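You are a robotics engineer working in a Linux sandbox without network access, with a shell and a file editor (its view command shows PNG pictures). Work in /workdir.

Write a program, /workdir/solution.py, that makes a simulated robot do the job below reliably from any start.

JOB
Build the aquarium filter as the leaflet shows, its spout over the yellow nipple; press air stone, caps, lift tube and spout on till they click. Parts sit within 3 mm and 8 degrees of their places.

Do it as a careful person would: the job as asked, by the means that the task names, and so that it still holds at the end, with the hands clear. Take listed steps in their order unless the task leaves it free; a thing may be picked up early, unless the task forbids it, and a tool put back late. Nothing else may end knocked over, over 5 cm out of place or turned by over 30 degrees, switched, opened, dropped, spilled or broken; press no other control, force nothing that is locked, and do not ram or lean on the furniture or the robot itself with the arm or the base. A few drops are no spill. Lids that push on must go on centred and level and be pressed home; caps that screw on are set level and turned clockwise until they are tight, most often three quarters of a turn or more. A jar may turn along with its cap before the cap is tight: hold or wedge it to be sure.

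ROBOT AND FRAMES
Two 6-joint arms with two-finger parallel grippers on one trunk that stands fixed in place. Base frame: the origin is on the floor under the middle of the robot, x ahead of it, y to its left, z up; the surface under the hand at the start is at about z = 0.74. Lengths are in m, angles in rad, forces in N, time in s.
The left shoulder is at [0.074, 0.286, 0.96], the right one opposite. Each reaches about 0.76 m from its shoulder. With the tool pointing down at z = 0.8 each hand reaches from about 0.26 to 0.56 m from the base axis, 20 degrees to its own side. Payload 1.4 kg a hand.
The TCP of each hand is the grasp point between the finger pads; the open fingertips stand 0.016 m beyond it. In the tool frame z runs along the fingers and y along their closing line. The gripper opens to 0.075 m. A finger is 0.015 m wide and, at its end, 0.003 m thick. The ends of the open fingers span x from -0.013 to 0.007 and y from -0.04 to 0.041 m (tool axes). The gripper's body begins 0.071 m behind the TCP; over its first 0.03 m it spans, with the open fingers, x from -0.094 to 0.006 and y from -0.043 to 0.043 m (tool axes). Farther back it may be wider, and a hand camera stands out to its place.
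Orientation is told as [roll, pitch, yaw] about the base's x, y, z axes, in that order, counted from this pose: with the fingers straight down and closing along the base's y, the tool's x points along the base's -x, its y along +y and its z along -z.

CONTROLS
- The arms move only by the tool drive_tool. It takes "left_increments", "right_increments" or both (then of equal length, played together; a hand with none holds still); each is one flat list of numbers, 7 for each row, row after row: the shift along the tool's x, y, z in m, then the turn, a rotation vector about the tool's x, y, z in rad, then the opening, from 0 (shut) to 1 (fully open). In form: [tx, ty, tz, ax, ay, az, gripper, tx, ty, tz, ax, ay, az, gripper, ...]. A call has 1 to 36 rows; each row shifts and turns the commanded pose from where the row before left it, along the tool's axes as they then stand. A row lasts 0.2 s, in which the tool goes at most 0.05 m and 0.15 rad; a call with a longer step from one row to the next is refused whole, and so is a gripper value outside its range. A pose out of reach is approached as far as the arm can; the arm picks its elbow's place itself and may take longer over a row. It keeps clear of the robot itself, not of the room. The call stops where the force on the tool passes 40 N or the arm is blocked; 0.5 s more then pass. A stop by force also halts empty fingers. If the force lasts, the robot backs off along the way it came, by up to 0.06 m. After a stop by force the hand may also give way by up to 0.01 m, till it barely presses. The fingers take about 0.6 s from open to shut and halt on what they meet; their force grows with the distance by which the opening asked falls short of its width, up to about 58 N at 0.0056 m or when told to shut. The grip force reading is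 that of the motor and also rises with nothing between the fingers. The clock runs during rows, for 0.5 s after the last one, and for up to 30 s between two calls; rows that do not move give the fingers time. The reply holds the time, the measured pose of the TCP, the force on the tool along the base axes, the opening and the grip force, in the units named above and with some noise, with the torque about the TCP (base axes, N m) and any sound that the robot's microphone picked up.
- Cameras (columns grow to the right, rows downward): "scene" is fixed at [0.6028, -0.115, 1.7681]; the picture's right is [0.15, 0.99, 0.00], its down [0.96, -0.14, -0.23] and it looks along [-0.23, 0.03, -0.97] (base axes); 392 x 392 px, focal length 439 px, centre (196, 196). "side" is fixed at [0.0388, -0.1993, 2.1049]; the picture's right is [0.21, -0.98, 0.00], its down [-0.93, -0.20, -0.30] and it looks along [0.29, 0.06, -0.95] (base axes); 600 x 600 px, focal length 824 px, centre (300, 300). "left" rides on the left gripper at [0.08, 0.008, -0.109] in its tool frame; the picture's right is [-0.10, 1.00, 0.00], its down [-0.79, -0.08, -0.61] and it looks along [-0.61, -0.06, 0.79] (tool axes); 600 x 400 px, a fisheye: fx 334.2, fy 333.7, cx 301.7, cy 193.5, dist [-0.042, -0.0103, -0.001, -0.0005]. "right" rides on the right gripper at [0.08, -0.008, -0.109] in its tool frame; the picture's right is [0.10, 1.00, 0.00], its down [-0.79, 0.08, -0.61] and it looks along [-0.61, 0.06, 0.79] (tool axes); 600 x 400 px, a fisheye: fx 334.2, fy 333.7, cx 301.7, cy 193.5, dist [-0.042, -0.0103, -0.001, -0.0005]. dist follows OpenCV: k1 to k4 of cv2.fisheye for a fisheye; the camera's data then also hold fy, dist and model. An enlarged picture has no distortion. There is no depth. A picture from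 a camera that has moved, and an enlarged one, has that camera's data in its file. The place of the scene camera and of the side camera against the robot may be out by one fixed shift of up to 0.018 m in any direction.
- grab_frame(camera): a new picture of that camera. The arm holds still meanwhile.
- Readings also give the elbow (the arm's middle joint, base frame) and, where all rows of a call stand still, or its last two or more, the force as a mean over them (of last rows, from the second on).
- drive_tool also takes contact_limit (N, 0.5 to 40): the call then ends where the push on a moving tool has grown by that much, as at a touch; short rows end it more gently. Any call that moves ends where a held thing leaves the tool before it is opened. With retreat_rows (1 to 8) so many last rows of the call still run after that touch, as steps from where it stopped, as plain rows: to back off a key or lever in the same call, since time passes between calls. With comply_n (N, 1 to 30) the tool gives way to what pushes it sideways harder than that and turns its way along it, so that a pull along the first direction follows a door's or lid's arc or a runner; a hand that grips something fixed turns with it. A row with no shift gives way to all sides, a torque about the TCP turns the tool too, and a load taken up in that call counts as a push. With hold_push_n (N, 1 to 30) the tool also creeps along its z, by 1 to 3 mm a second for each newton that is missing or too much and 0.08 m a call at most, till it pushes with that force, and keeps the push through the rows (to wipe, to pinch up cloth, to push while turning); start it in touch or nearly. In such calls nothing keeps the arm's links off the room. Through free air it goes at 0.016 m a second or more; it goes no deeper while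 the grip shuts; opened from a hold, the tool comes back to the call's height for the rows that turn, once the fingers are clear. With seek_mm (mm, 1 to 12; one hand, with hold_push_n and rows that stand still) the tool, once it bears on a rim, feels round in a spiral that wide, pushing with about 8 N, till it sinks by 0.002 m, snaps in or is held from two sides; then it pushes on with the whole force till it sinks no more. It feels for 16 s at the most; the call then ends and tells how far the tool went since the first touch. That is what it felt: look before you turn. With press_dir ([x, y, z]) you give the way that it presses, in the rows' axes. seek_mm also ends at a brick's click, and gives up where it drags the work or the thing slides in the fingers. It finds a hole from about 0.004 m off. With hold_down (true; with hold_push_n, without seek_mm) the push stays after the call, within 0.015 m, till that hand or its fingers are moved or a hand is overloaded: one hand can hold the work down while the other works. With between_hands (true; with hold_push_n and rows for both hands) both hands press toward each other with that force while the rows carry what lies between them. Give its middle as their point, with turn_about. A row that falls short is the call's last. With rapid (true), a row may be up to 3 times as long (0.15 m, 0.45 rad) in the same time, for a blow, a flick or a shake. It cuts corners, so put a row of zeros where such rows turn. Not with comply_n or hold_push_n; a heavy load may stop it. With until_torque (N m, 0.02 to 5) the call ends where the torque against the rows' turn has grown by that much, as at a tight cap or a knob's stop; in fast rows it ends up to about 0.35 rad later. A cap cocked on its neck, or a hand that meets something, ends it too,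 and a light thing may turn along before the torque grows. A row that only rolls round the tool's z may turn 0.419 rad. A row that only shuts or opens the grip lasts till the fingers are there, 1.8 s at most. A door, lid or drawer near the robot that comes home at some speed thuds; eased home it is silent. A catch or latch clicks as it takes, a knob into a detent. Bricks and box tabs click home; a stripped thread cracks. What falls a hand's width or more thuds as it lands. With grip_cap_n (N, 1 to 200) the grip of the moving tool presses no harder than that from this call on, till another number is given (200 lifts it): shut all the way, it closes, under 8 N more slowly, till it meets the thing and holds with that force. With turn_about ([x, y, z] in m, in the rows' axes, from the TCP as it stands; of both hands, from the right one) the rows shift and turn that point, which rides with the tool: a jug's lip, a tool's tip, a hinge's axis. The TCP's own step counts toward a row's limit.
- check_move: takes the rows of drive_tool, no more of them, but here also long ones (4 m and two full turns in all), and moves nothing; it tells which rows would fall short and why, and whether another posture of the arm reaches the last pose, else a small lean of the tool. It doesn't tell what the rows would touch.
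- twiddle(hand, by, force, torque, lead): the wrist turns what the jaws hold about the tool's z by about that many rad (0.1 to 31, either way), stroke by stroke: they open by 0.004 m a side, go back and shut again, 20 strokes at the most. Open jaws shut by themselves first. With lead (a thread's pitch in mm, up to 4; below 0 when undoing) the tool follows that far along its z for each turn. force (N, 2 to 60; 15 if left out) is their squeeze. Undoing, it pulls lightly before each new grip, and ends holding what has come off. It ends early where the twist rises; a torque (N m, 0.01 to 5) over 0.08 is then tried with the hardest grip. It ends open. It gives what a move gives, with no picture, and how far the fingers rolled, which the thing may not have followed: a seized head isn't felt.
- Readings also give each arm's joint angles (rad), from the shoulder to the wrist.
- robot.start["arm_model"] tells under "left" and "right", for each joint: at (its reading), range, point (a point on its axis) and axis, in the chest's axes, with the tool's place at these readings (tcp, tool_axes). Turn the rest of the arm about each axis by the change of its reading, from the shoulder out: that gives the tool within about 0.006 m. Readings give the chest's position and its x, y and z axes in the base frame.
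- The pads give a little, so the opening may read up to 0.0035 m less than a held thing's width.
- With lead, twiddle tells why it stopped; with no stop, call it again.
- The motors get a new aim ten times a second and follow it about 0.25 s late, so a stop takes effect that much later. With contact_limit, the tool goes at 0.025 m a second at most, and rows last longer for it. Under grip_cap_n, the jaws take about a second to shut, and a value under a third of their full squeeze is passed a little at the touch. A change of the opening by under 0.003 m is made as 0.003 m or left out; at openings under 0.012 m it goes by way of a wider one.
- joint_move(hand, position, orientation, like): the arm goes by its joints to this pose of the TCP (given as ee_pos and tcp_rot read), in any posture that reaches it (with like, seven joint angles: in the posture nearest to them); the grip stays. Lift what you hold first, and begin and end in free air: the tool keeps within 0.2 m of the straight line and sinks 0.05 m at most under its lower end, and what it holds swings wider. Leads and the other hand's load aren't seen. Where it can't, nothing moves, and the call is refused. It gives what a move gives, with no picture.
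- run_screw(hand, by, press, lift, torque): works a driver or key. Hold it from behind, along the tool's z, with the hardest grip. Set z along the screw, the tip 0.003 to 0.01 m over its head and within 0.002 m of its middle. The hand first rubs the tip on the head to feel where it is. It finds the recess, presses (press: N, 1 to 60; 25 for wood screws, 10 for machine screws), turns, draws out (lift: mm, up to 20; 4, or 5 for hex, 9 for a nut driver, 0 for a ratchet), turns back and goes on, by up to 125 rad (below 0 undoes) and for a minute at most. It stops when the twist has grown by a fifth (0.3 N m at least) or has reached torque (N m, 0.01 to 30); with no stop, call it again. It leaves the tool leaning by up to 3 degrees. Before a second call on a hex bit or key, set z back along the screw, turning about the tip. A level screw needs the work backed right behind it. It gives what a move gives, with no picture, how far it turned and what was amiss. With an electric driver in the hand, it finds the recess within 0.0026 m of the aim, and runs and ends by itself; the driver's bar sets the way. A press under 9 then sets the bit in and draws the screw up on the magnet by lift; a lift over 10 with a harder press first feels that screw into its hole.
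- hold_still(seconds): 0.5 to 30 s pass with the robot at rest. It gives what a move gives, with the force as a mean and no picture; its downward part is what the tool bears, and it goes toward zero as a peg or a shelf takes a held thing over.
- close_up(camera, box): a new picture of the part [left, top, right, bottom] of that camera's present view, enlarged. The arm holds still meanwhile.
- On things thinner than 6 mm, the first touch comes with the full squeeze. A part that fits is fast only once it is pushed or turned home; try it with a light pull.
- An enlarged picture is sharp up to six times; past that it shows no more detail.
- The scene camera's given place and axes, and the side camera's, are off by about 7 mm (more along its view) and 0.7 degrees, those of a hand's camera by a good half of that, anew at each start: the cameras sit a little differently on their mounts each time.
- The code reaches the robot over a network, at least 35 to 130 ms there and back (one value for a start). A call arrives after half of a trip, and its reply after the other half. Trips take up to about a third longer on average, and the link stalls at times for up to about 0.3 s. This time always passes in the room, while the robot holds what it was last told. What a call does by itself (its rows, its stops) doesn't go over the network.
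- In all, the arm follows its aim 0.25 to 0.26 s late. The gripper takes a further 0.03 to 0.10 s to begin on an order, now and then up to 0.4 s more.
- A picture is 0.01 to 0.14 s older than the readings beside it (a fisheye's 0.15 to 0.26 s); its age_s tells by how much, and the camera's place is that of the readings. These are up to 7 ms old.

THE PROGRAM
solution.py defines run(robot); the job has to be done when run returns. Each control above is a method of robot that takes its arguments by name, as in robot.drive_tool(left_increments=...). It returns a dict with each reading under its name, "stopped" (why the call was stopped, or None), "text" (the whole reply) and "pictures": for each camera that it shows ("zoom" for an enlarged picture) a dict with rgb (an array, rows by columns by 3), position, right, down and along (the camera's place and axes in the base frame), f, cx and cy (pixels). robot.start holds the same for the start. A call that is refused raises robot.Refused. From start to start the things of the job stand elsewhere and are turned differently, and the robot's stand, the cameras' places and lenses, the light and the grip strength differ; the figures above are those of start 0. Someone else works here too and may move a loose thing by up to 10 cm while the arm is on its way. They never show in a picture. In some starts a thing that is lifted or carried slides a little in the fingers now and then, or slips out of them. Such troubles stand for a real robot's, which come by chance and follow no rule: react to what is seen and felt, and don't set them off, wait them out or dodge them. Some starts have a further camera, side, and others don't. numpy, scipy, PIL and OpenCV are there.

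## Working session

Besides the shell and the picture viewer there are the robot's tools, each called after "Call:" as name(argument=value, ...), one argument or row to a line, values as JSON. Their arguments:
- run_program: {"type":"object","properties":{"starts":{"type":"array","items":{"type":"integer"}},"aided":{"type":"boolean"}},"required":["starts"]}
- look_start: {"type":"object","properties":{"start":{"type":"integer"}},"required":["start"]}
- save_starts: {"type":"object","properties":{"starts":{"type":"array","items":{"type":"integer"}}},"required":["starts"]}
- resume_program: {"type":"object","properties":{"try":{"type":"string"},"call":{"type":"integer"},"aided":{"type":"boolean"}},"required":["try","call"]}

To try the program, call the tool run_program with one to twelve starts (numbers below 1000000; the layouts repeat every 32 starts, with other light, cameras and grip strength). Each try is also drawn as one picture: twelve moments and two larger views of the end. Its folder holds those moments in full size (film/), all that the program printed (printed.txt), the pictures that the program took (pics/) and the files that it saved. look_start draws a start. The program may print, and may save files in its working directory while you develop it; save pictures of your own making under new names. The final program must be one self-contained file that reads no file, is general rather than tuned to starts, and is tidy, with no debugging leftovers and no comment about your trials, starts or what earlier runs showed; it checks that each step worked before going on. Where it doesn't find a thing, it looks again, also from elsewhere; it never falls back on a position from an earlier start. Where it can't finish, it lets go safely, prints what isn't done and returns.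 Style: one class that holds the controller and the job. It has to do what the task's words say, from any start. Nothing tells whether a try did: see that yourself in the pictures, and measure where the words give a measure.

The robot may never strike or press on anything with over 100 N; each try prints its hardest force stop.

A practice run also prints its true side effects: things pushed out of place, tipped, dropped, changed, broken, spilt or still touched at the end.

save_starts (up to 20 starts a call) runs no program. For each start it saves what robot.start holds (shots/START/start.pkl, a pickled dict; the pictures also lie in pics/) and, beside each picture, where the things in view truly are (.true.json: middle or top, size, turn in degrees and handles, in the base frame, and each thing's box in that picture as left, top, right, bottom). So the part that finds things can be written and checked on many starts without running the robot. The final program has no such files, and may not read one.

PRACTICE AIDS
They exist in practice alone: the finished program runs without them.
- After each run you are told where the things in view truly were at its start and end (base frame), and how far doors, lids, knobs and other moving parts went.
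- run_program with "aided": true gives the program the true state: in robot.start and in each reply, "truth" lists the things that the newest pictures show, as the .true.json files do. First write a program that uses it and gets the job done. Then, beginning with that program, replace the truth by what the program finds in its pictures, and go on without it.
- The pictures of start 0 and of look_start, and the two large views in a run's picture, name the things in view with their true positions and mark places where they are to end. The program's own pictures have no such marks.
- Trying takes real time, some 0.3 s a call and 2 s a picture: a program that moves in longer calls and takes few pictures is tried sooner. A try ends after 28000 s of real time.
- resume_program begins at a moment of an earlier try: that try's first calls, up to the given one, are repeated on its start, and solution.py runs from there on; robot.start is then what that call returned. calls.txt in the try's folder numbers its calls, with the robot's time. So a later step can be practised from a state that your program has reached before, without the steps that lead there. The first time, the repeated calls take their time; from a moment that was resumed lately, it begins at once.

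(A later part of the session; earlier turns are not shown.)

```bash
cd /workdir; mkdir -p dev; cat > dev/summ.py <<'E'
import json,glob,pickle
for s in range(32):
    th={}
    fs=sorted(glob.glob(f'shots/{s}/pics/*.true.json'))
    for f in fs:
        for t in json.load(open(f))['things']:
            th[(t['name'],tuple(t['centre']))]=t
    d=pickle.load(open(f'shots/{s}/start.pkl','rb'))
    print('START',s,list(d['pictures']),d['left_ee_pos'],d['right_ee_pos'],d['chest position'],[ (p['position'],p['f'],p['rgb'].shape) for k,p in d['pictures'].items() if k in('scene','side')])
    for (n,c),t in sorted(th.items()):
        if s<4 or n in('weighted filter base','clear lift tube','blue air stone','green outlet spout'):
            print('   ',n,c,t['size'],t['yaw'],t['tilt'],{k:v for k,v in t.items() if k not in('name','centre','size','yaw','tilt','box')})
E
python3 dev/summ.py; python3 -c "
import cv2,scipy,numpy;print(cv2.__version__,scipy.__version__,numpy.__version__)"; python3 -c "import mujoco"; python3 -c "import torch";python3 -c "import matplotlib"; python3 -c "import sklearn"; which gcc g++ clang
```

```text
START 0 ['scene', 'right', 'left', 'side'] [0.2699, 0.0471, 0.9718] [0.2747, -0.2782, 0.9705] [-0.0, -0.0001, 0.9601] [(array([ 0.6028, -0.115 ,  1.7681]), 439.3, (392, 392, 3)), (array([ 0.0388, -0.1993,  2.1049]), 824.2, (600, 600, 3))]
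    black end cap (0.36, 0.028, 0.748) [0.027, 0.027, 0.017] -26.0 0 {'foot_top_z': [0.74, 0.757]}
    black end cap (0.584, -0.241, 0.748) [0.027, 0.027, 0.017] -56.0 0 {'foot_top_z': [0.74, 0.757]}
    blue air stone (0.405, -0.324, 0.747) [0.014, 0.014, 0.029] 0.0 90 {'foot_top_z': [0.74, 0.754]}
    ceramic filter ring (0.341, 0.164, 0.752) [0.046, 0.046, 0.025] 55.0 0 {'foot_top_z': [0.74, 0.765]}
    ceramic filter ring (0.593, -0.179, 0.752) [0.046, 0.046, 0.025] -88.0 0 {'foot_top_z': [0.74, 0.765]}
    clear lift tube (0.49, -0.309, 0.755) [0.034, 0.034, 0.145] -75.0 92 {'foot_top_z': [0.736, 0.774]}
    coarse black sponge (0.315, -0.214, 0.757) [0.056, 0.056, 0.035] 158.0 0 {'foot_top_z': [0.74, 0.775]}
    coarse black sponge (0.383, -0.101, 0.757) [0.056, 0.056, 0.035] -92.0 0 {'foot_top_z': [0.74, 0.775]}
    fine blue sponge (0.333, -0.306, 0.752) [0.056, 0.056, 0.025] -83.0 0 {'foot_top_z': [0.74, 0.765]}
    fine blue sponge (0.465, 0.075, 0.752) [0.056, 0.056, 0.025] -55.0 0 {'foot_top_z': [0.74, 0.765]}
    green cup lid (0.27, 0.076, 0.747) [0.056, 0.056, 0.014] -74.0 0 {'foot_top_z': [0.74, 0.754]}
    green cup lid (0.599, 0.232, 0.747) [0.056, 0.056, 0.014] -97.0 0 {'foot_top_z': [0.74, 0.754]}
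    green media cup (0.36, -0.417, 0.758) [0.056, 0.056, 0.036] -64.0 0 {'foot_top_z': [0.74, 0.776]}
    green media cup (0.549, 0.071, 0.758) [0.056, 0.056, 0.036] -92.0 0 {'foot_top_z': [0.74, 0.776]}
    green outlet spout (0.575, -0.345, 0.755) [0.033, 0.052, 0.042] 158.0 90 {'foot_top_z': [0.734, 0.775]}
    weighted filter base (0.48, -0.11, 0.81) [0.19, 0.08, 0.14] -90.0 0 {'foot_top_z': [0.74, 0.879]}
START 1 ['scene', 'right', 'left', 'side'] [0.2757, 0.4439, 0.9685] [0.2457, -0.4794, 1.0041] [0.0, -0.0, 0.96] [(array([ 0.1725, -0.2792,  1.7905]), 424.3, (392, 392, 3)), (array([ 0.5538, -0.7686,  1.4717]), 614.7, (600, 600, 3))]
    black end cap (0.299, -0.353, 0.748) [0.027, 0.027, 0.017] 62.0 0 {'foot_top_z': [0.74, 0.757]}
    black end cap (0.402, -0.001, 0.748) [0.027, 0.027, 0.017] -178.0 0 {'foot_top_z': [0.74, 0.757]}
    blue air stone (0.326, 0.168, 0.747) [0.014, 0.014, 0.029] 6.0 90 {'foot_top_z': [0.74, 0.754]}
    ceramic filter ring (0.376, -0.213, 0.752) [0.046, 0.046, 0.025] 8.0 0 {'foot_top_z': [0.74, 0.765]}
    ceramic filter ring (0.696, 0.173, 0.752) [0.046, 0.046, 0.025] 48.0 0 {'foot_top_z': [0.74, 0.765]}
    clear lift tube (0.32, -0.089, 0.755) [0.034, 0.034, 0.145] 109.0 92 {'foot_top_z': [0.736, 0.774]}
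    coarse black sponge (0.349, -0.434, 0.757) [0.056, 0.056, 0.035] 124.0 0 {'foot_top_z': [0.74, 0.775]}
    coarse black sponge (0.581, 0.005, 0.757) [0.056, 0.056, 0.035] 153.0 0 {'foot_top_z': [0.74, 0.775]}
    fine blue sponge (0.476, 0.161, 0.752) [0.056, 0.056, 0.025] 42.0 0 {'foot_top_z': [0.74, 0.765]}
    fine blue sponge (0.493, -0.325, 0.752) [0.056, 0.056, 0.025] -60.0 0 {'foot_top_z': [0.74, 0.765]}
    green cup lid (0.349, 0.078, 0.747) [0.056, 0.056, 0.014] 125.0 0 {'foot_top_z': [0.74, 0.754]}
    green cup lid (0.377, -0.338, 0.747) [0.056, 0.056, 0.014] 148.0 0 {'foot_top_z': [0.74, 0.754]}
    green media cup (0.57, -0.433, 0.758) [0.056, 0.056, 0.036] 65.0 0 {'foot_top_z': [0.74, 0.776]}
    green media cup (0.584, 0.224, 0.758) [0.056, 0.056, 0.036] -94.0 0 {'foot_top_z': [0.74, 0.776]}
    green outlet spout (0.46, -0.434, 0.755) [0.033, 0.052, 0.042] -3.0 90 {'foot_top_z': [0.734, 0.775]}
    lavender soap (0.35, 0.405, 0.75) [0.066, 0.042, 0.02] -86.0 0 {'foot_top_z': [0.74, 0.76]}
START 2 ['scene', 'right', 'left', 'side'] [0.2751, 0.1884, 1.0247] [0.279, -0.4447, 0.9696] [-0.0, 0.0001, 0.9599] [(array([0.0618, 0.1885, 2.1391]), 504.8, (392, 392, 3)), (array([0.0613, 1.0775, 1.528 ]), 824.2, (600, 600, 3))]
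    black end cap (0.299, -0.146, 0.748) [0.027, 0.027, 0.017] 29.0 0 {'foot_top_z': [0.74, 0.757]}
    black end cap (0.38, -0.005, 0.748) [0.027, 0.027, 0.017] 108.0 0 {'foot_top_z': [0.74, 0.757]}
    blue air stone (0.395, 0.338, 0.747) [0.014, 0.014, 0.029] 140.0 90 {'foot_top_z': [0.74, 0.754]}
    ceramic filter ring (0.332, -0.235, 0.752) [0.046, 0.046, 0.025] -48.0 0 {'foot_top_z': [0.74, 0.765]}
    ceramic filter ring (0.457, 0.351, 0.752) [0.046, 0.046, 0.025] 27.0 0 {'foot_top_z': [0.74, 0.765]}
    clear lift tube (0.272, 0.108, 0.754) [0.034, 0.034, 0.145] -139.0 93 {'foot_top_z': [0.734, 0.775]}
    coarse black sponge (0.393, 0.063, 0.757) [0.056, 0.056, 0.035] -3.0 0 {'foot_top_z': [0.74, 0.775]}
    coarse black sponge (0.483, -0.226, 0.757) [0.056, 0.056, 0.035] 105.0 0 {'foot_top_z': [0.74, 0.775]}
    fine blue sponge (0.466, 0.429, 0.752) [0.056, 0.056, 0.025] -100.0 0 {'foot_top_z': [0.74, 0.765]}
    fine blue sponge (0.502, -0.122, 0.752) [0.056, 0.056, 0.025] -164.0 0 {'foot_top_z': [0.74, 0.765]}
    green cup lid (0.279, 0.189, 0.747) [0.056, 0.056, 0.014] -152.0 0 {'foot_top_z': [0.74, 0.754]}
    green cup lid (0.327, 0.392, 0.747) [0.056, 0.056, 0.014] 48.0 0 {'foot_top_z': [0.74, 0.754]}
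    green media cup (0.514, -0.046, 0.758) [0.056, 0.056, 0.036] -2.0 0 {'foot_top_z': [0.74, 0.776]}
    green media cup (0.581, 0.113, 0.758) [0.056, 0.056, 0.036] 14.0 0 {'foot_top_z': [0.74, 0.776]}
    green outlet spout (0.601, -0.172, 0.755) [0.033, 0.052, 0.042] 13.0 90 {'foot_top_z': [0.734, 0.775]}
    weighted filter base (0.48, 0.09, 0.81) [0.19, 0.08, 0.14] -90.0 0 {'foot_top_z': [0.74, 0.879]}
START 3 ['scene', 'right', 'left', 'side'] [0.3186, 0.1019, 0.9736] [0.3067, -0.1289, 0.9713] [0.0, 0.0001, 0.96] [(array([0.8153, 0.2433, 2.148 ]), 538.5, (392, 392, 3)), (array([0.2207, 0.824 , 1.3836]), 753.9, (600, 600, 3))]
    black end cap (0.361, 0.244, 0.748) [0.027, 0.027, 0.017] -7.0 0 {'foot_top_z': [0.74, 0.757]}
    black end cap (0.384, -0.265, 0.748) [0.027, 0.027, 0.017] 119.0 0 {'foot_top_z': [0.74, 0.757]}
    blue air stone (0.418, -0.051, 0.747) [0.014, 0.014, 0.029] 141.0 90 {'foot_top_z': [0.74, 0.754]}
    ceramic filter ring (0.542, -0.177, 0.752) [0.046, 0.046, 0.025] 172.0 0 {'foot_top_z': [0.74, 0.765]}
    ceramic filter ring (0.575, 0.287, 0.752) [0.046, 0.046, 0.025] 92.0 0 {'foot_top_z': [0.74, 0.765]}
    clear lift tube (0.675, 0.268, 0.755) [0.034, 0.034, 0.145] -86.0 92 {'foot_top_z': [0.736, 0.774]}
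    coarse black sponge (0.43, -0.158, 0.757) [0.056, 0.056, 0.035] 132.0 0 {'foot_top_z': [0.74, 0.775]}
    coarse black sponge (0.617, 0.068, 0.757) [0.056, 0.056, 0.035] 4.0 0 {'foot_top_z': [0.74, 0.775]}
    fine blue sponge (0.45, 0.365, 0.752) [0.056, 0.056, 0.025] 44.0 0 {'foot_top_z': [0.74, 0.765]}
    fine blue sponge (0.618, -0.177, 0.752) [0.056, 0.056, 0.025] 102.0 0 {'foot_top_z': [0.74, 0.765]}
    green cup lid (0.451, 0.184, 0.747) [0.056, 0.056, 0.014] -38.0 0 {'foot_top_z': [0.74, 0.754]}
    green cup lid (0.517, -0.303, 0.747) [0.056, 0.056, 0.014] -4.0 0 {'foot_top_z': [0.74, 0.754]}
    green media cup (0.362, 0.143, 0.758) [0.056, 0.056, 0.036] -93.0 0 {'foot_top_z': [0.74, 0.776]}
    green media cup (0.711, -0.326, 0.758) [0.056, 0.056, 0.036] 138.0 0 {'foot_top_z': [0.74, 0.776]}
    green outlet spout (0.411, 0.056, 0.755) [0.033, 0.052, 0.042] 115.0 90 {'foot_top_z': [0.734, 0.775]}
    weighted filter base (0.53, -0.01, 0.81) [0.19, 0.08, 0.14] -90.0 0 {'foot_top_z': [0.74, 0.879]}
START 4 ['scene', 'right', 'left', 'side'] [0.26, 0.0817, 1.0165] [0.3026, -0.1369, 0.9712] [-0.0001, 0.0, 0.96] [(array([ 0.4956, -0.1044,  2.1497]), 510.1, (392, 392, 3)), (array([-0.2243, -0.8222,  2.1436]), 824.2, (600, 600, 3))]
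    blue air stone (0.42, -0.21, 0.747) [0.014, 0.014, 0.029] 12.0 90 {'foot_top_z': [0.74, 0.754]}
    clear lift tube (0.475, 0.209, 0.755) [0.034, 0.034, 0.145] -12.0 92 {'foot_top_z': [0.736, 0.774]}
    green outlet spout (0.573, -0.019, 0.755) [0.033, 0.052, 0.042] -161.0 90 {'foot_top_z': [0.734, 0.775]}
    weighted filter base (0.48, 0.04, 0.81) [0.19, 0.08, 0.14] -90.0 0 {'foot_top_z': [0.74, 0.879]}
START 5 ['scene', 'right', 'left', 'side'] [0.3321, 0.2124, 0.9712] [0.278, -0.4385, 0.9683] [0.0002, 0.0001, 0.9601] [(array([ 0.2184, -0.2662,  1.7593]), 350.9, (392, 392, 3)), (array([0.0894, 0.6336, 1.9395]), 824.2, (600, 600, 3))]
    blue air stone (0.484, 0.201, 0.747) [0.014, 0.014, 0.029] -21.0 90 {'foot_top_z': [0.74, 0.754]}
    clear lift tube (0.477, 0.341, 0.755) [0.034, 0.034, 0.145] 88.0 92 {'foot_top_z': [0.736, 0.774]}
    green outlet spout (0.581, 0.106, 0.755) [0.033, 0.052, 0.042] -126.0 90 {'foot_top_z': [0.734, 0.775]}
    weighted filter base (0.48, 0.04, 0.81) [0.19, 0.08, 0.14] -90.0 0 {'foot_top_z': [0.74, 0.879]}
START 6 ['scene', 'right', 'left', 'side'] [0.2962, 0.1508, 0.9931] [0.3077, -0.129, 0.9717] [0.0, 0.0002, 0.96] [(array([ 0.2412, -0.2706,  1.8049]), 363.6, (392, 392, 3)), (array([ 1.2515, -0.7495,  1.6589]), 824.2, (600, 600, 3))]
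    blue air stone (0.346, 0.161, 0.747) [0.014, 0.014, 0.029] 110.0 90 {'foot_top_z': [0.74, 0.754]}
    clear lift tube (0.585, 0.112, 0.755) [0.034, 0.034, 0.145] 109.0 92 {'foot_top_z': [0.736, 0.774]}
    green outlet spout (0.629, -0.122, 0.755) [0.033, 0.052, 0.042] -15.0 90 {'foot_top_z': [0.734, 0.775]}
    weighted filter base (0.53, -0.06, 0.81) [0.19, 0.08, 0.14] -90.0 0 {'foot_top_z': [0.74, 0.879]}
START 7 ['scene', 'right', 'left', 'side'] [0.2638, 0.4604, 0.9698] [0.3131, -0.1175, 0.9713] [0.0001, -0.0001, 0.9599] [(array([0.5471, 0.0249, 2.1668]), 535.3, (392, 392, 3)), (array([ 0.0321, -0.5894,  1.3564]), 565.3, (600, 600, 3))]
    blue air stone (0.365, 0.063, 0.747) [0.014, 0.014, 0.029] -43.0 90 {'foot_top_z': [0.74, 0.754]}
    clear lift tube (0.575, 0.298, 0.755) [0.034, 0.034, 0.145] 164.0 92 {'foot_top_z': [0.736, 0.774]}
    green outlet spout (0.635, 0.059, 0.755) [0.033, 0.052, 0.042] -72.0 90 {'foot_top_z': [0.734, 0.775]}
START 8 ['scene', 'right', 'left', 'side'] [0.2558, 0.4735, 0.9706] [0.25, -0.1069, 1.0262] [-0.0001, -0.0, 0.9598] [(array([0.0919, 0.311 , 1.8228]), 450.8, (392, 392, 3)), (array([ 0.8708, -0.3171,  1.6817]), 561.0, (600, 600, 3))]
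    blue air stone (0.43, 0.267, 0.747) [0.014, 0.014, 0.029] 71.0 90 {'foot_top_z': [0.74, 0.754]}
    clear lift tube (0.502, 0.268, 0.755) [0.034, 0.034, 0.145] 142.0 92 {'foot_top_z': [0.736, 0.774]}
    green outlet spout (0.594, 0.097, 0.755) [0.033, 0.052, 0.042] 95.0 90 {'foot_top_z': [0.734, 0.775]}
START 9 ['scene', 'right', 'left', 'side'] [0.2529, 0.1009, 1.0099] [0.3185, -0.0974, 0.9713] [-0.0, -0.0, 0.96] [(array([ 0.5994, -0.1236,  1.7666]), 354.7, (392, 392, 3)), (array([-0.1105, -0.8661,  1.5685]), 824.2, (600, 600, 3))]
    blue air stone (0.369, 0.061, 0.747) [0.014, 0.014, 0.029] 94.0 90 {'foot_top_z': [0.74, 0.754]}
    clear lift tube (0.388, 0.176, 0.755) [0.034, 0.034, 0.145] -60.0 92 {'foot_top_z': [0.736, 0.774]}
    green outlet spout (0.558, -0.303, 0.755) [0.033, 0.052, 0.042] -8.0 90 {'foot_top_z': [0.734, 0.775]}
    weighted filter base (0.48, -0.01, 0.81) [0.19, 0.08, 0.14] -90.0 0 {'foot_top_z': [0.74, 0.879]}
START 10 ['scene', 'right', 'left', 'side'] [0.3196, 0.0976, 0.9724] [0.2992, -0.1456, 1.0072] [-0.0, -0.0001, 0.9599] [(array([ 0.72  , -0.046 ,  1.7446]), 402.7, (392, 392, 3)), (array([-0.0357, -0.3937,  2.0666]), 797.6, (600, 600, 3))]
    blue air stone (0.545, -0.052, 0.747) [0.014, 0.014, 0.029] -81.0 90 {'foot_top_z': [0.74, 0.754]}
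    clear lift tube (0.592, -0.022, 0.755) [0.034, 0.034, 0.145] -112.0 92 {'foot_top_z': [0.736, 0.774]}
    green outlet spout (0.581, -0.162, 0.755) [0.033, 0.052, 0.042] 67.0 90 {'foot_top_z': [0.734, 0.775]}
    weighted filter base (0.48, -0.11, 0.81) [0.19, 0.08, 0.14] -90.0 0 {'foot_top_z': [0.74, 0.879]}
START 11 ['scene', 'right', 'left', 'side'] [0.3352, 0.2069, 0.971] [0.282, -0.434, 0.9981] [-0.0001, 0.0, 0.96] [(array([ 0.1625, -0.2104,  1.712 ]), 408.9, (392, 392, 3)), (array([0.812 , 0.447 , 1.5039]), 649.8, (600, 600, 3))]
    blue air stone (0.381, 0.23, 0.747) [0.014, 0.014, 0.029] 86.0 90 {'foot_top_z': [0.74, 0.754]}
    clear lift tube (0.354, -0.046, 0.755) [0.034, 0.034, 0.145] 32.0 92 {'foot_top_z': [0.736, 0.774]}
    green outlet spout (0.553, -0.162, 0.755) [0.033, 0.052, 0.042] -16.0 90 {'foot_top_z': [0.734, 0.775]}
    weighted filter base (0.48, -0.01, 0.81) [0.19, 0.08, 0.14] -90.0 0 {'foot_top_z': [0.74, 0.879]}
START 12 ['scene', 'right', 'left', 'side'] [0.2706, 0.4549, 0.9697] [0.336, -0.206, 0.9713] [-0.0002, -0.0001, 0.9598] [(array([0.1924, 0.1656, 1.7792]), 420.2, (392, 392, 3)), (array([0.9698, 1.0915, 2.0487]), 824.2, (600, 600, 3))]
    blue air stone (0.409, -0.05, 0.747) [0.014, 0.014, 0.029] 77.0 90 {'foot_top_z': [0.74, 0.754]}
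    clear lift tube (0.573, 0.298, 0.755) [0.034, 0.034, 0.145] 73.0 92 {'foot_top_z': [0.736, 0.774]}
    green outlet spout (0.36, 0.047, 0.755) [0.033, 0.052, 0.042] -161.0 90 {'foot_top_z': [0.734, 0.775]}
START 13 ['scene', 'right', 'left', 'side'] [0.3375, 0.1969, 0.9703] [0.2673, -0.0502, 0.9722] [-0.0001, 0.0, 0.9598] [(array([0.7608, 0.0192, 1.7483]), 400.9, (392, 392, 3)), (array([-0.0599, -0.9358,  1.5641]), 760.3, (600, 600, 3))]
    blue air stone (0.362, 0.03, 0.747) [0.014, 0.014, 0.029] 87.0 90 {'foot_top_z': [0.74, 0.754]}
    clear lift tube (0.328, 0.091, 0.755) [0.034, 0.034, 0.145] -7.0 92 {'foot_top_z': [0.736, 0.774]}
    green outlet spout (0.548, -0.152, 0.755) [0.033, 0.052, 0.042] 39.0 90 {'foot_top_z': [0.734, 0.775]}
    weighted filter base (0.48, -0.01, 0.81) [0.19, 0.08, 0.14] -90.0 0 {'foot_top_z': [0.74, 0.879]}
START 14 ['scene', 'right', 'left', 'side'] [0.3001, 0.3937, 0.9704] [0.2067, -0.5175, 0.9703] [-0.0002, -0.0, 0.9599] [(array([ 0.2144, -0.136 ,  1.8471]), 333.6, (392, 392, 3)), (array([-0.0502,  0.5318,  1.9646]), 824.2, (600, 600, 3))]
    blue air stone (0.376, -0.256, 0.747) [0.014, 0.014, 0.029] -10.0 90 {'foot_top_z': [0.74, 0.754]}
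    clear lift tube (0.537, 0.113, 0.755) [0.034, 0.034, 0.145] 86.0 92 {'foot_top_z': [0.736, 0.774]}
    green outlet spout (0.535, -0.396, 0.755) [0.033, 0.052, 0.042] 171.0 90 {'foot_top_z': [0.734, 0.775]}
START 15 ['scene', 'right', 'left', 'side'] [0.3434, 0.1951, 0.9707] [0.2794, -0.4369, 0.9685] [-0.0, 0.0001, 0.9599] [(array([ 0.0783, -0.0095,  2.1259]), 454.6, (392, 392, 3)), (array([-0.0721, -0.5899,  1.8953]), 824.2, (600, 600, 3))]
    blue air stone (0.735, 0.285, 0.747) [0.014, 0.014, 0.029] -55.0 90 {'foot_top_z': [0.74, 0.754]}
    clear lift tube (0.443, 0.382, 0.755) [0.034, 0.034, 0.145] -72.0 92 {'foot_top_z': [0.736, 0.774]}
    green outlet spout (0.441, -0.111, 0.755) [0.033, 0.052, 0.042] 131.0 90 {'foot_top_z': [0.734, 0.775]}
    weighted filter base (0.53, 0.04, 0.81) [0.19, 0.08, 0.14] -90.0 0 {'foot_top_z': [0.74, 0.879]}
START 16 ['scene', 'right', 'left', 'side'] [0.3136, 0.111, 0.972] [0.3186, -0.2318, 0.9715] [0.0001, -0.0, 0.9598] [(array([ 0.7552, -0.0434,  2.0337]), 538.5, (392, 392, 3)), (array([ 0.1201, -0.5984,  1.4131]), 797.7, (600, 600, 3))]
    blue air stone (0.351, -0.147, 0.747) [0.014, 0.014, 0.029] 158.0 90 {'foot_top_z': [0.74, 0.754]}
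    clear lift tube (0.566, 0.149, 0.755) [0.034, 0.034, 0.145] -38.0 92 {'foot_top_z': [0.736, 0.774]}
    green outlet spout (0.419, 0.046, 0.755) [0.033, 0.052, 0.042] 55.0 90 {'foot_top_z': [0.734, 0.775]}
    weighted filter base (0.53, -0.01, 0.81) [0.19, 0.08, 0.14] -90.0 0 {'foot_top_z': [0.74, 0.879]}
START 17 ['scene', 'right', 'left', 'side'] [0.3032, 0.1374, 0.9716] [0.2966, -0.1548, 1.0066] [-0.0001, 0.0, 0.96] [(array([0.2121, 0.2343, 1.7247]), 399.7, (392, 392, 3)), (array([ 0.8005, -0.451 ,  1.5864]), 612.2, (600, 600, 3))]
    blue air stone (0.286, -0.1, 0.747) [0.014, 0.014, 0.029] -52.0 90 {'foot_top_z': [0.74, 0.754]}
    clear lift tube (0.476, -0.139, 0.755) [0.034, 0.034, 0.145] 141.0 92 {'foot_top_z': [0.736, 0.774]}
    green outlet spout (0.343, -0.13, 0.755) [0.033, 0.052, 0.042] -104.0 90 {'foot_top_z': [0.734, 0.775]}
    weighted filter base (0.48, -0.01, 0.81) [0.19, 0.08, 0.14] -90.0 0 {'foot_top_z': [0.74, 0.879]}
START 18 ['scene', 'right', 'left', 'side'] [0.2642, 0.0658, 0.9721] [0.2838, -0.1748, 0.9957] [-0.0001, 0.0001, 0.9599] [(array([5.5540e-01, 3.0000e-04, 1.8422e+00]), 379.7, (392, 392, 3)), (array([-0.3713, -1.125 ,  1.942 ]), 824.2, (600, 600, 3))]
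    blue air stone (0.457, 0.024, 0.747) [0.014, 0.014, 0.029] -51.0 90 {'foot_top_z': [0.74, 0.754]}
    clear lift tube (0.559, -0.085, 0.755) [0.034, 0.034, 0.145] -86.0 92 {'foot_top_z': [0.736, 0.774]}
    green outlet spout (0.524, -0.374, 0.755) [0.033, 0.052, 0.042] 100.0 90 {'foot_top_z': [0.734, 0.775]}
    weighted filter base (0.48, -0.11, 0.81) [0.19, 0.08, 0.14] -90.0 0 {'foot_top_z': [0.74, 0.879]}
START 19 ['scene', 'right', 'left', 'side'] [0.308, 0.1259, 0.9715] [0.2909, -0.1637, 1.031] [0.0001, 0.0002, 0.96] [(array([0.6814, 0.2048, 1.7369]), 340.8, (392, 392, 3)), (array([ 0.0556, -0.3001,  2.0611]), 824.2, (600, 600, 3))]
    blue air stone (0.471, -0.217, 0.747) [0.014, 0.014, 0.029] 115.0 90 {'foot_top_z': [0.739, 0.756]}
    clear lift tube (0.549, -0.195, 0.755) [0.034, 0.034, 0.145] -75.0 92 {'foot_top_z': [0.734, 0.776]}
    green outlet spout (0.28, -0.174, 0.755) [0.033, 0.052, 0.042] -134.0 90 {'foot_top_z': [0.734, 0.775]}
    weighted filter base (0.48, -0.01, 0.81) [0.19, 0.08, 0.14] -90.0 0 {'foot_top_z': [0.74, 0.879]}
START 20 ['scene', 'right', 'left', 'side'] [0.3454, 0.1909, 0.9715] [0.3189, -0.0992, 0.9716] [0.0003, -0.0, 0.96] [(array([0.7686, 0.3417, 1.7506]), 373.6, (392, 392, 3)), (array([-0.0709,  1.4222,  1.783 ]), 824.2, (600, 600, 3))]
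    blue air stone (0.38, 0.074, 0.747) [0.014, 0.014, 0.029] 86.0 90 {'foot_top_z': [0.74, 0.754]}
    clear lift tube (0.738, 0.412, 0.755) [0.034, 0.034, 0.145] -44.0 92 {'foot_top_z': [0.732, 0.778]}
    green outlet spout (0.586, -0.009, 0.755) [0.033, 0.052, 0.042] -162.0 90 {'foot_top_z': [0.734, 0.775]}
    weighted filter base (0.48, 0.09, 0.81) [0.19, 0.08, 0.14] -90.0 0 {'foot_top_z': [0.74, 0.879]}
START 21 ['scene', 'right', 'left', 'side'] [0.3374, 0.2051, 0.9712] [0.2568, -0.0941, 1.0106] [0.0001, 0.0, 0.9601] [(array([ 1.1525, -0.7232,  2.1211]), 538.5, (392, 392, 3)), (array([ 0.1806, -0.5554,  1.5242]), 686.2, (600, 600, 3))]
    blue air stone (0.4, -0.011, 0.747) [0.014, 0.014, 0.029] -130.0 90 {'foot_top_z': [0.74, 0.754]}
    clear lift tube (0.559, -0.049, 0.755) [0.034, 0.034, 0.145] -123.0 92 {'foot_top_z': [0.736, 0.774]}
    green outlet spout (0.476, -0.172, 0.755) [0.033, 0.052, 0.042] 87.0 90 {'foot_top_z': [0.734, 0.775]}
    weighted filter base (0.48, -0.01, 0.81) [0.19, 0.08, 0.14] -90.0 0 {'foot_top_z': [0.74, 0.879]}
START 22 ['scene', 'right', 'left', 'side'] [0.3043, 0.1359, 0.9711] [0.3183, -0.0995, 0.9707] [0.0001, -0.0001, 0.96] [(array([0.3902, 0.154 , 2.169 ]), 538.5, (392, 392, 3)), (array([-0.0539,  0.975 ,  1.6302]), 824.2, (600, 600, 3))]
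    blue air stone (0.308, -0.147, 0.747) [0.014, 0.014, 0.029] 131.0 90 {'foot_top_z': [0.74, 0.754]}
    clear lift tube (0.587, 0.055, 0.755) [0.034, 0.034, 0.145] 74.0 92 {'foot_top_z': [0.736, 0.774]}
    green outlet spout (0.558, 0.204, 0.755) [0.033, 0.052, 0.042] -57.0 90 {'foot_top_z': [0.734, 0.775]}
    weighted filter base (0.48, 0.04, 0.81) [0.19, 0.08, 0.14] -90.0 0 {'foot_top_z': [0.74, 0.879]}
START 23 ['scene', 'right', 'left', 'side'] [0.3402, 0.201, 0.9712] [0.2739, -0.445, 0.969] [-0.0001, -0.0002, 0.9601] [(array([ 0.8385, -0.6152,  1.4159]), 339.6, (392, 392, 3)), (array([0.2073, 0.6866, 1.4151]), 684.8, (600, 600, 3))]
    blue air stone (0.378, 0.137, 0.747) [0.014, 0.014, 0.029] -176.0 90 {'foot_top_z': [0.74, 0.754]}
    clear lift tube (0.458, 0.127, 0.755) [0.034, 0.034, 0.145] 50.0 92 {'foot_top_z': [0.736, 0.774]}
    green outlet spout (0.357, -0.029, 0.755) [0.033, 0.052, 0.042] 57.0 90 {'foot_top_z': [0.734, 0.775]}
    weighted filter base (0.48, -0.01, 0.81) [0.19, 0.08, 0.14] -90.0 0 {'foot_top_z': [0.74, 0.879]}
START 24 ['scene', 'right', 'left', 'side'] [0.3112, 0.116, 0.9717] [0.2527, -0.4739, 0.992] [-0.0001, -0.0, 0.96] [(array([0.6773, 0.0493, 1.8044]), 393.2, (392, 392, 3)), (array([-0.0148,  0.0855,  2.1357]), 824.2, (600, 600, 3))]
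    blue air stone (0.402, -0.05, 0.747) [0.014, 0.014, 0.029] -30.0 90 {'foot_top_z': [0.74, 0.754]}
    clear lift tube (0.315, 0.222, 0.755) [0.034, 0.034, 0.145] 43.0 92 {'foot_top_z': [0.736, 0.774]}
    green outlet spout (0.586, 0.089, 0.755) [0.033, 0.052, 0.042] -88.0 90 {'foot_top_z': [0.734, 0.775]}
    weighted filter base (0.48, 0.04, 0.81) [0.19, 0.08, 0.14] -90.0 0 {'foot_top_z': [0.74, 0.879]}
START 25 ['scene', 'right', 'left', 'side'] [0.3584, 0.2608, 0.971] [0.2803, -0.4357, 0.9681] [0.0001, 0.0001, 0.9601] [(array([ 0.052 , -0.2095,  2.1025]), 532.5, (392, 392, 3)), (array([ 1.1121, -0.1716,  1.4591]), 517.7, (600, 600, 3))]
    blue air stone (0.312, 0.121, 0.747) [0.014, 0.014, 0.029] 70.0 90 {'foot_top_z': [0.74, 0.754]}
    clear lift tube (0.587, 0.11, 0.755) [0.034, 0.034, 0.145] 102.0 92 {'foot_top_z': [0.736, 0.774]}
    green outlet spout (0.386, 0.005, 0.755) [0.033, 0.052, 0.042] 57.0 90 {'foot_top_z': [0.734, 0.775]}
    weighted filter base (0.48, 0.04, 0.81) [0.19, 0.08, 0.14] -90.0 0 {'foot_top_z': [0.74, 0.879]}
START 26 ['scene', 'right', 'left', 'side'] [0.2399, 0.4874, 1.0195] [0.2815, -0.4336, 0.9684] [0.0, -0.0, 0.96] [(array([ 0.2747, -0.0359,  1.841 ]), 357.6, (392, 392, 3)), (array([ 1.263 , -0.0548,  1.3961]), 550.3, (600, 600, 3))]
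    blue air stone (0.462, -0.028, 0.747) [0.014, 0.014, 0.029] -107.0 90 {'foot_top_z': [0.739, 0.756]}
    clear lift tube (0.422, 0.05, 0.755) [0.034, 0.034, 0.145] 21.0 92 {'foot_top_z': [0.732, 0.779]}
    green outlet spout (0.592, 0.244, 0.755) [0.033, 0.052, 0.042] -8.0 90 {'foot_top_z': [0.734, 0.775]}
START 27 ['scene', 'right', 'left', 'side'] [0.3077, 0.1247, 1.0031] [0.3088, -0.1363, 0.9742] [-0.0001, 0.0002, 0.9601] [(array([ 0.2231, -0.1581,  1.7753]), 444.9, (392, 392, 3)), (array([ 0.2118, -0.7166,  1.4711]), 717.9, (600, 600, 3))]
    blue air stone (0.614, 0.273, 0.747) [0.014, 0.014, 0.029] 145.0 90 {'foot_top_z': [0.74, 0.754]}
    clear lift tube (0.442, 0.019, 0.755) [0.034, 0.034, 0.145] 17.0 92 {'foot_top_z': [0.732, 0.778]}
    green outlet spout (0.631, -0.034, 0.761) [0.033, 0.052, 0.042] -19.0 0 {'foot_top_z': [0.74, 0.782]}
    weighted filter base (0.53, -0.06, 0.81) [0.19, 0.08, 0.14] -90.0 0 {'foot_top_z': [0.74, 0.879]}
START 28 ['scene', 'right', 'left', 'side'] [0.2782, 0.4369, 0.9695] [0.3284, -0.2182, 0.9711] [0.0001, -0.0, 0.9599] [(array([0.1229, 0.0921, 1.8536]), 400.5, (392, 392, 3)), (array([ 0.998 , -0.0407,  1.6552]), 603.8, (600, 600, 3))]
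    blue air stone (0.386, -0.274, 0.747) [0.014, 0.014, 0.029] 179.0 90 {'foot_top_z': [0.74, 0.754]}
    clear lift tube (0.401, 0.18, 0.755) [0.034, 0.034, 0.145] -88.0 92 {'foot_top_z': [0.736, 0.774]}
    green outlet spout (0.585, -0.146, 0.755) [0.033, 0.052, 0.042] -37.0 90 {'foot_top_z': [0.734, 0.775]}
START 29 ['scene', 'right', 'left', 'side'] [0.3044, 0.1281, 0.9711] [0.3356, -0.2059, 0.9714] [-0.0002, 0.0001, 0.9598] [(array([ 0.6336, -0.087 ,  2.1307]), 538.5, (392, 392, 3)), (array([0.1557, 0.0629, 1.7725]), 665.9, (600, 600, 3))]
    blue air stone (0.459, 0.061, 0.747) [0.014, 0.014, 0.029] -175.0 90 {'foot_top_z': [0.74, 0.754]}
    clear lift tube (0.493, -0.233, 0.755) [0.034, 0.034, 0.145] 89.0 92 {'foot_top_z': [0.736, 0.774]}
    green outlet spout (0.288, -0.085, 0.755) [0.033, 0.052, 0.042] 103.0 90 {'foot_top_z': [0.734, 0.775]}
    weighted filter base (0.43, -0.16, 0.81) [0.19, 0.08, 0.14] -90.0 0 {'foot_top_z': [0.74, 0.879]}
START 30 ['scene', 'right', 'left', 'side'] [0.2742, 0.4473, 1.0065] [0.3008, -0.1424, 0.9713] [-0.0001, 0.0001, 0.9601] [(array([ 0.5382, -0.0172,  1.8228]), 440.5, (392, 392, 3)), (array([-0.1445, -0.8077,  2.2144]), 824.2, (600, 600, 3))]
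    blue air stone (0.489, -0.249, 0.747) [0.014, 0.014, 0.029] 120.0 90 {'foot_top_z': [0.74, 0.754]}
    clear lift tube (0.351, 0.066, 0.755) [0.034, 0.034, 0.145] 91.0 92 {'foot_top_z': [0.736, 0.774]}
    green outlet spout (0.691, -0.224, 0.755) [0.033, 0.052, 0.042] 35.0 90 {'foot_top_z': [0.734, 0.775]}
START 31 ['scene', 'right', 'left', 'side'] [0.2926, 0.1604, 1.0227] [0.3066, -0.1288, 0.9714] [0.0, 0.0002, 0.9602] [(array([0.8686, 0.0671, 2.027 ]), 538.5, (392, 392, 3)), (array([-0.0409,  0.8082,  1.7059]), 749.2, (600, 600, 3))]
    blue air stone (0.385, 0.073, 0.747) [0.014, 0.014, 0.029] -62.0 90 {'foot_top_z': [0.74, 0.754]}
    clear lift tube (0.499, 0.154, 0.755) [0.034, 0.034, 0.145] -31.0 92 {'foot_top_z': [0.736, 0.774]}
    green outlet spout (0.375, 0.271, 0.755) [0.033, 0.052, 0.042] -144.0 90 {'foot_top_z': [0.734, 0.775]}
    weighted filter base (0.48, -0.01, 0.81) [0.19, 0.08, 0.14] -90.0 0 {'foot_top_z': [0.74, 0.879]}
4.12.0 1.16.1 2.3.5
Traceback (most recent call last):
  File "<string>", line 1, in <module>
    import torch
ModuleNotFoundError: No module named 'torch'
Traceback (most recent call last):
  File "<string>", line 1, in <module>
    import matplotlib
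ModuleNotFoundError: No module named 'matplotlib'
Traceback (most recent call last):
  File "<string>", line 1, in <module>
    import sklearn
ModuleNotFoundError: No module named 'sklearn'
which: no gcc in (/usr/local/sbin:/usr/local/bin:/usr/sbin:/usr/bin:/sbin:/bin)
which: no g++ in (/usr/local/sbin:/usr/local/bin:/usr/sbin:/usr/bin:/sbin:/bin)
which: no clang in (/usr/local/sbin:/usr/local/bin:/usr/sbin:/usr/bin:/sbin:/bin)
```

```bash
cd /workdir; cat > dev/mont.py <<'E'
import sys,cv2,numpy as np
def mont(files,out,cols=3,scale=1.0,label=True):
    ims=[]
    for f in files:
        im=cv2.imread(f) if isinstance(f,str) else f
        if scale!=1: im=cv2.resize(im,None,fx=scale,fy=scale,interpolation=cv2.INTER_AREA if scale<1 else cv2.INTER_CUBIC)
        if label and isinstance(f,str): cv2.putText(im,f[-28:],(3,12),0,0.4,(0,255,255),1)
        ims.append(im)
    h=max(i.shape[0] for i in ims);w=max(i.shape[1] for i in ims)
    rows=(len(ims)+cols-1)//cols
    M=np.zeros((rows*h,cols*w,3),np.uint8)
    for k,i in enumerate(ims):
        M[k//cols*h:k//cols*h+i.shape[0],k%cols*w:k%cols*w+i.shape[1]]=i
    cv2.imwrite(out,M)
if __name__=='__main__':
    mont(sys.argv[4:],sys.argv[1],int(sys.argv[2]),float(sys.argv[3]))
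E
python3 dev/mont.py /tmp/m1.png 4 1 $(for i in 1 2 3 4 5 6 7 8 9 10 11 12; do echo shots/$i/pics/000_scene.png; done)
python3 dev/mont.py /tmp/m2.png 3 0.9 $(for i in 1 3 7 16 21 27; do echo shots/$i/pics/000_side.png; done)
```

```text
(no output)
```

View /tmp/m1.png

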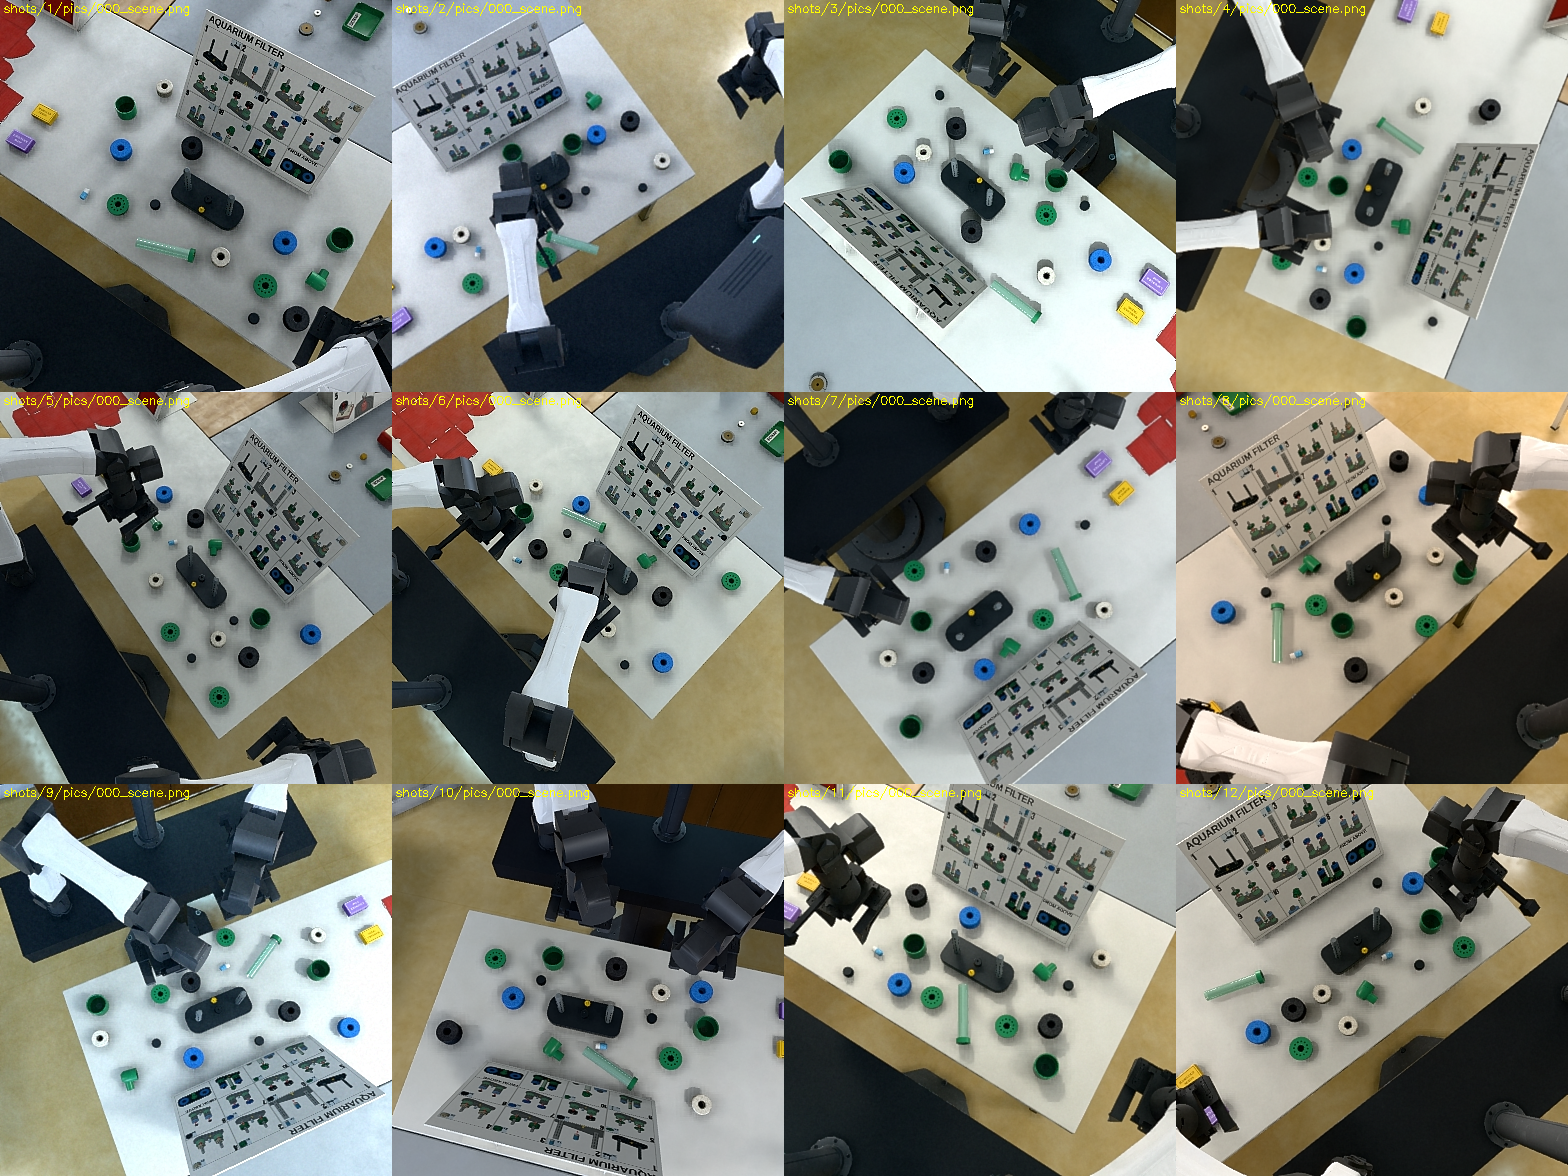

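View /tmp/m2.png

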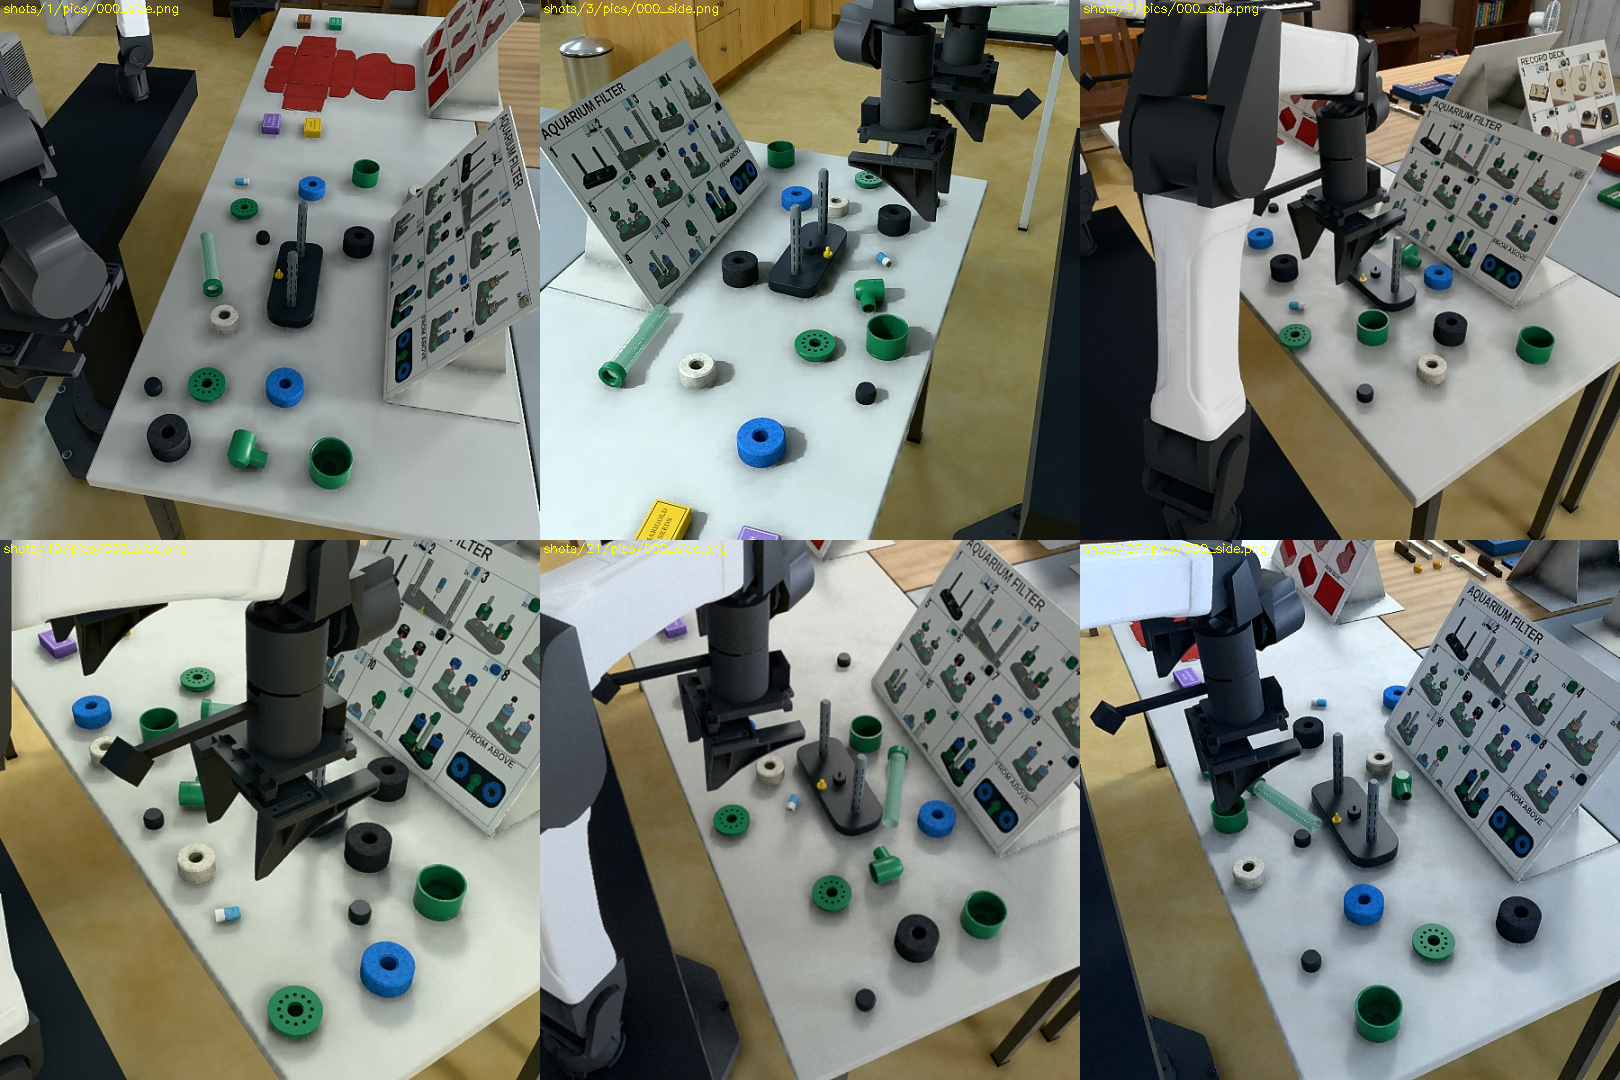

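```bash
cd /workdir; cat > solution.py <<'E'
import numpy as np, cv2, time, pickle
def proj(p,P):
    d=np.array(P)-np.array(p['position'])
    z=d@np.array(p['along'])
    return np.array([p['cx']+p['f']*(d@np.array(p['right']))/z,p['cy']+p['f']*(d@np.array(p['down']))/z]),z
def run(robot):
    s=robot.start
    print([m for m in dir(robot) if not m.startswith('_')])
    print(s['truth'])
    p=s['pictures']['side']
    out=[]
    for t in s['truth']:
        if isinstance(t,dict) and 'centre' in t:
            uv,z=proj(p,t['centre'])
            h=50 if max(t['size'])<0.1 else 90
            box=[int(uv[0]-h),int(uv[1]-h),int(uv[0]+h),int(uv[1]+h)]
            try:
                t0=time.time()
                r=robot.close_up(camera='side',box=box)
                z=r['pictures']['zoom']
                print(t['name'],box,z['rgb'].shape,{k:v for k,v in z.items() if k!='rgb'},time.time()-t0,r.get('time'))
                out.append((t,z))
            except robot.Refused as e: print('ref',e)
    print(r['text'])
    b=[t for t in s['truth'] if 'base' in t['name']][0]['centre']
    for dy in(0.09,-0.09):
      for dx,dz in((0.19,-0.02),(0.24,0.08)):
        uv,z=proj(p,[b[0]+dx,b[1]+dy,b[2]+dz])
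        h=85
        box=[int(uv[0]-h),int(uv[1]-h),int(uv[0]+h),int(uv[1]+h)]
        try: r=robot.close_up(camera='side',box=box); out.append((None,r['pictures']['zoom']))
        except robot.Refused as e: print('ref',e)
    pickle.dump(out,open('zooms.pkl','wb'))
E
```

```text
(no output)
```

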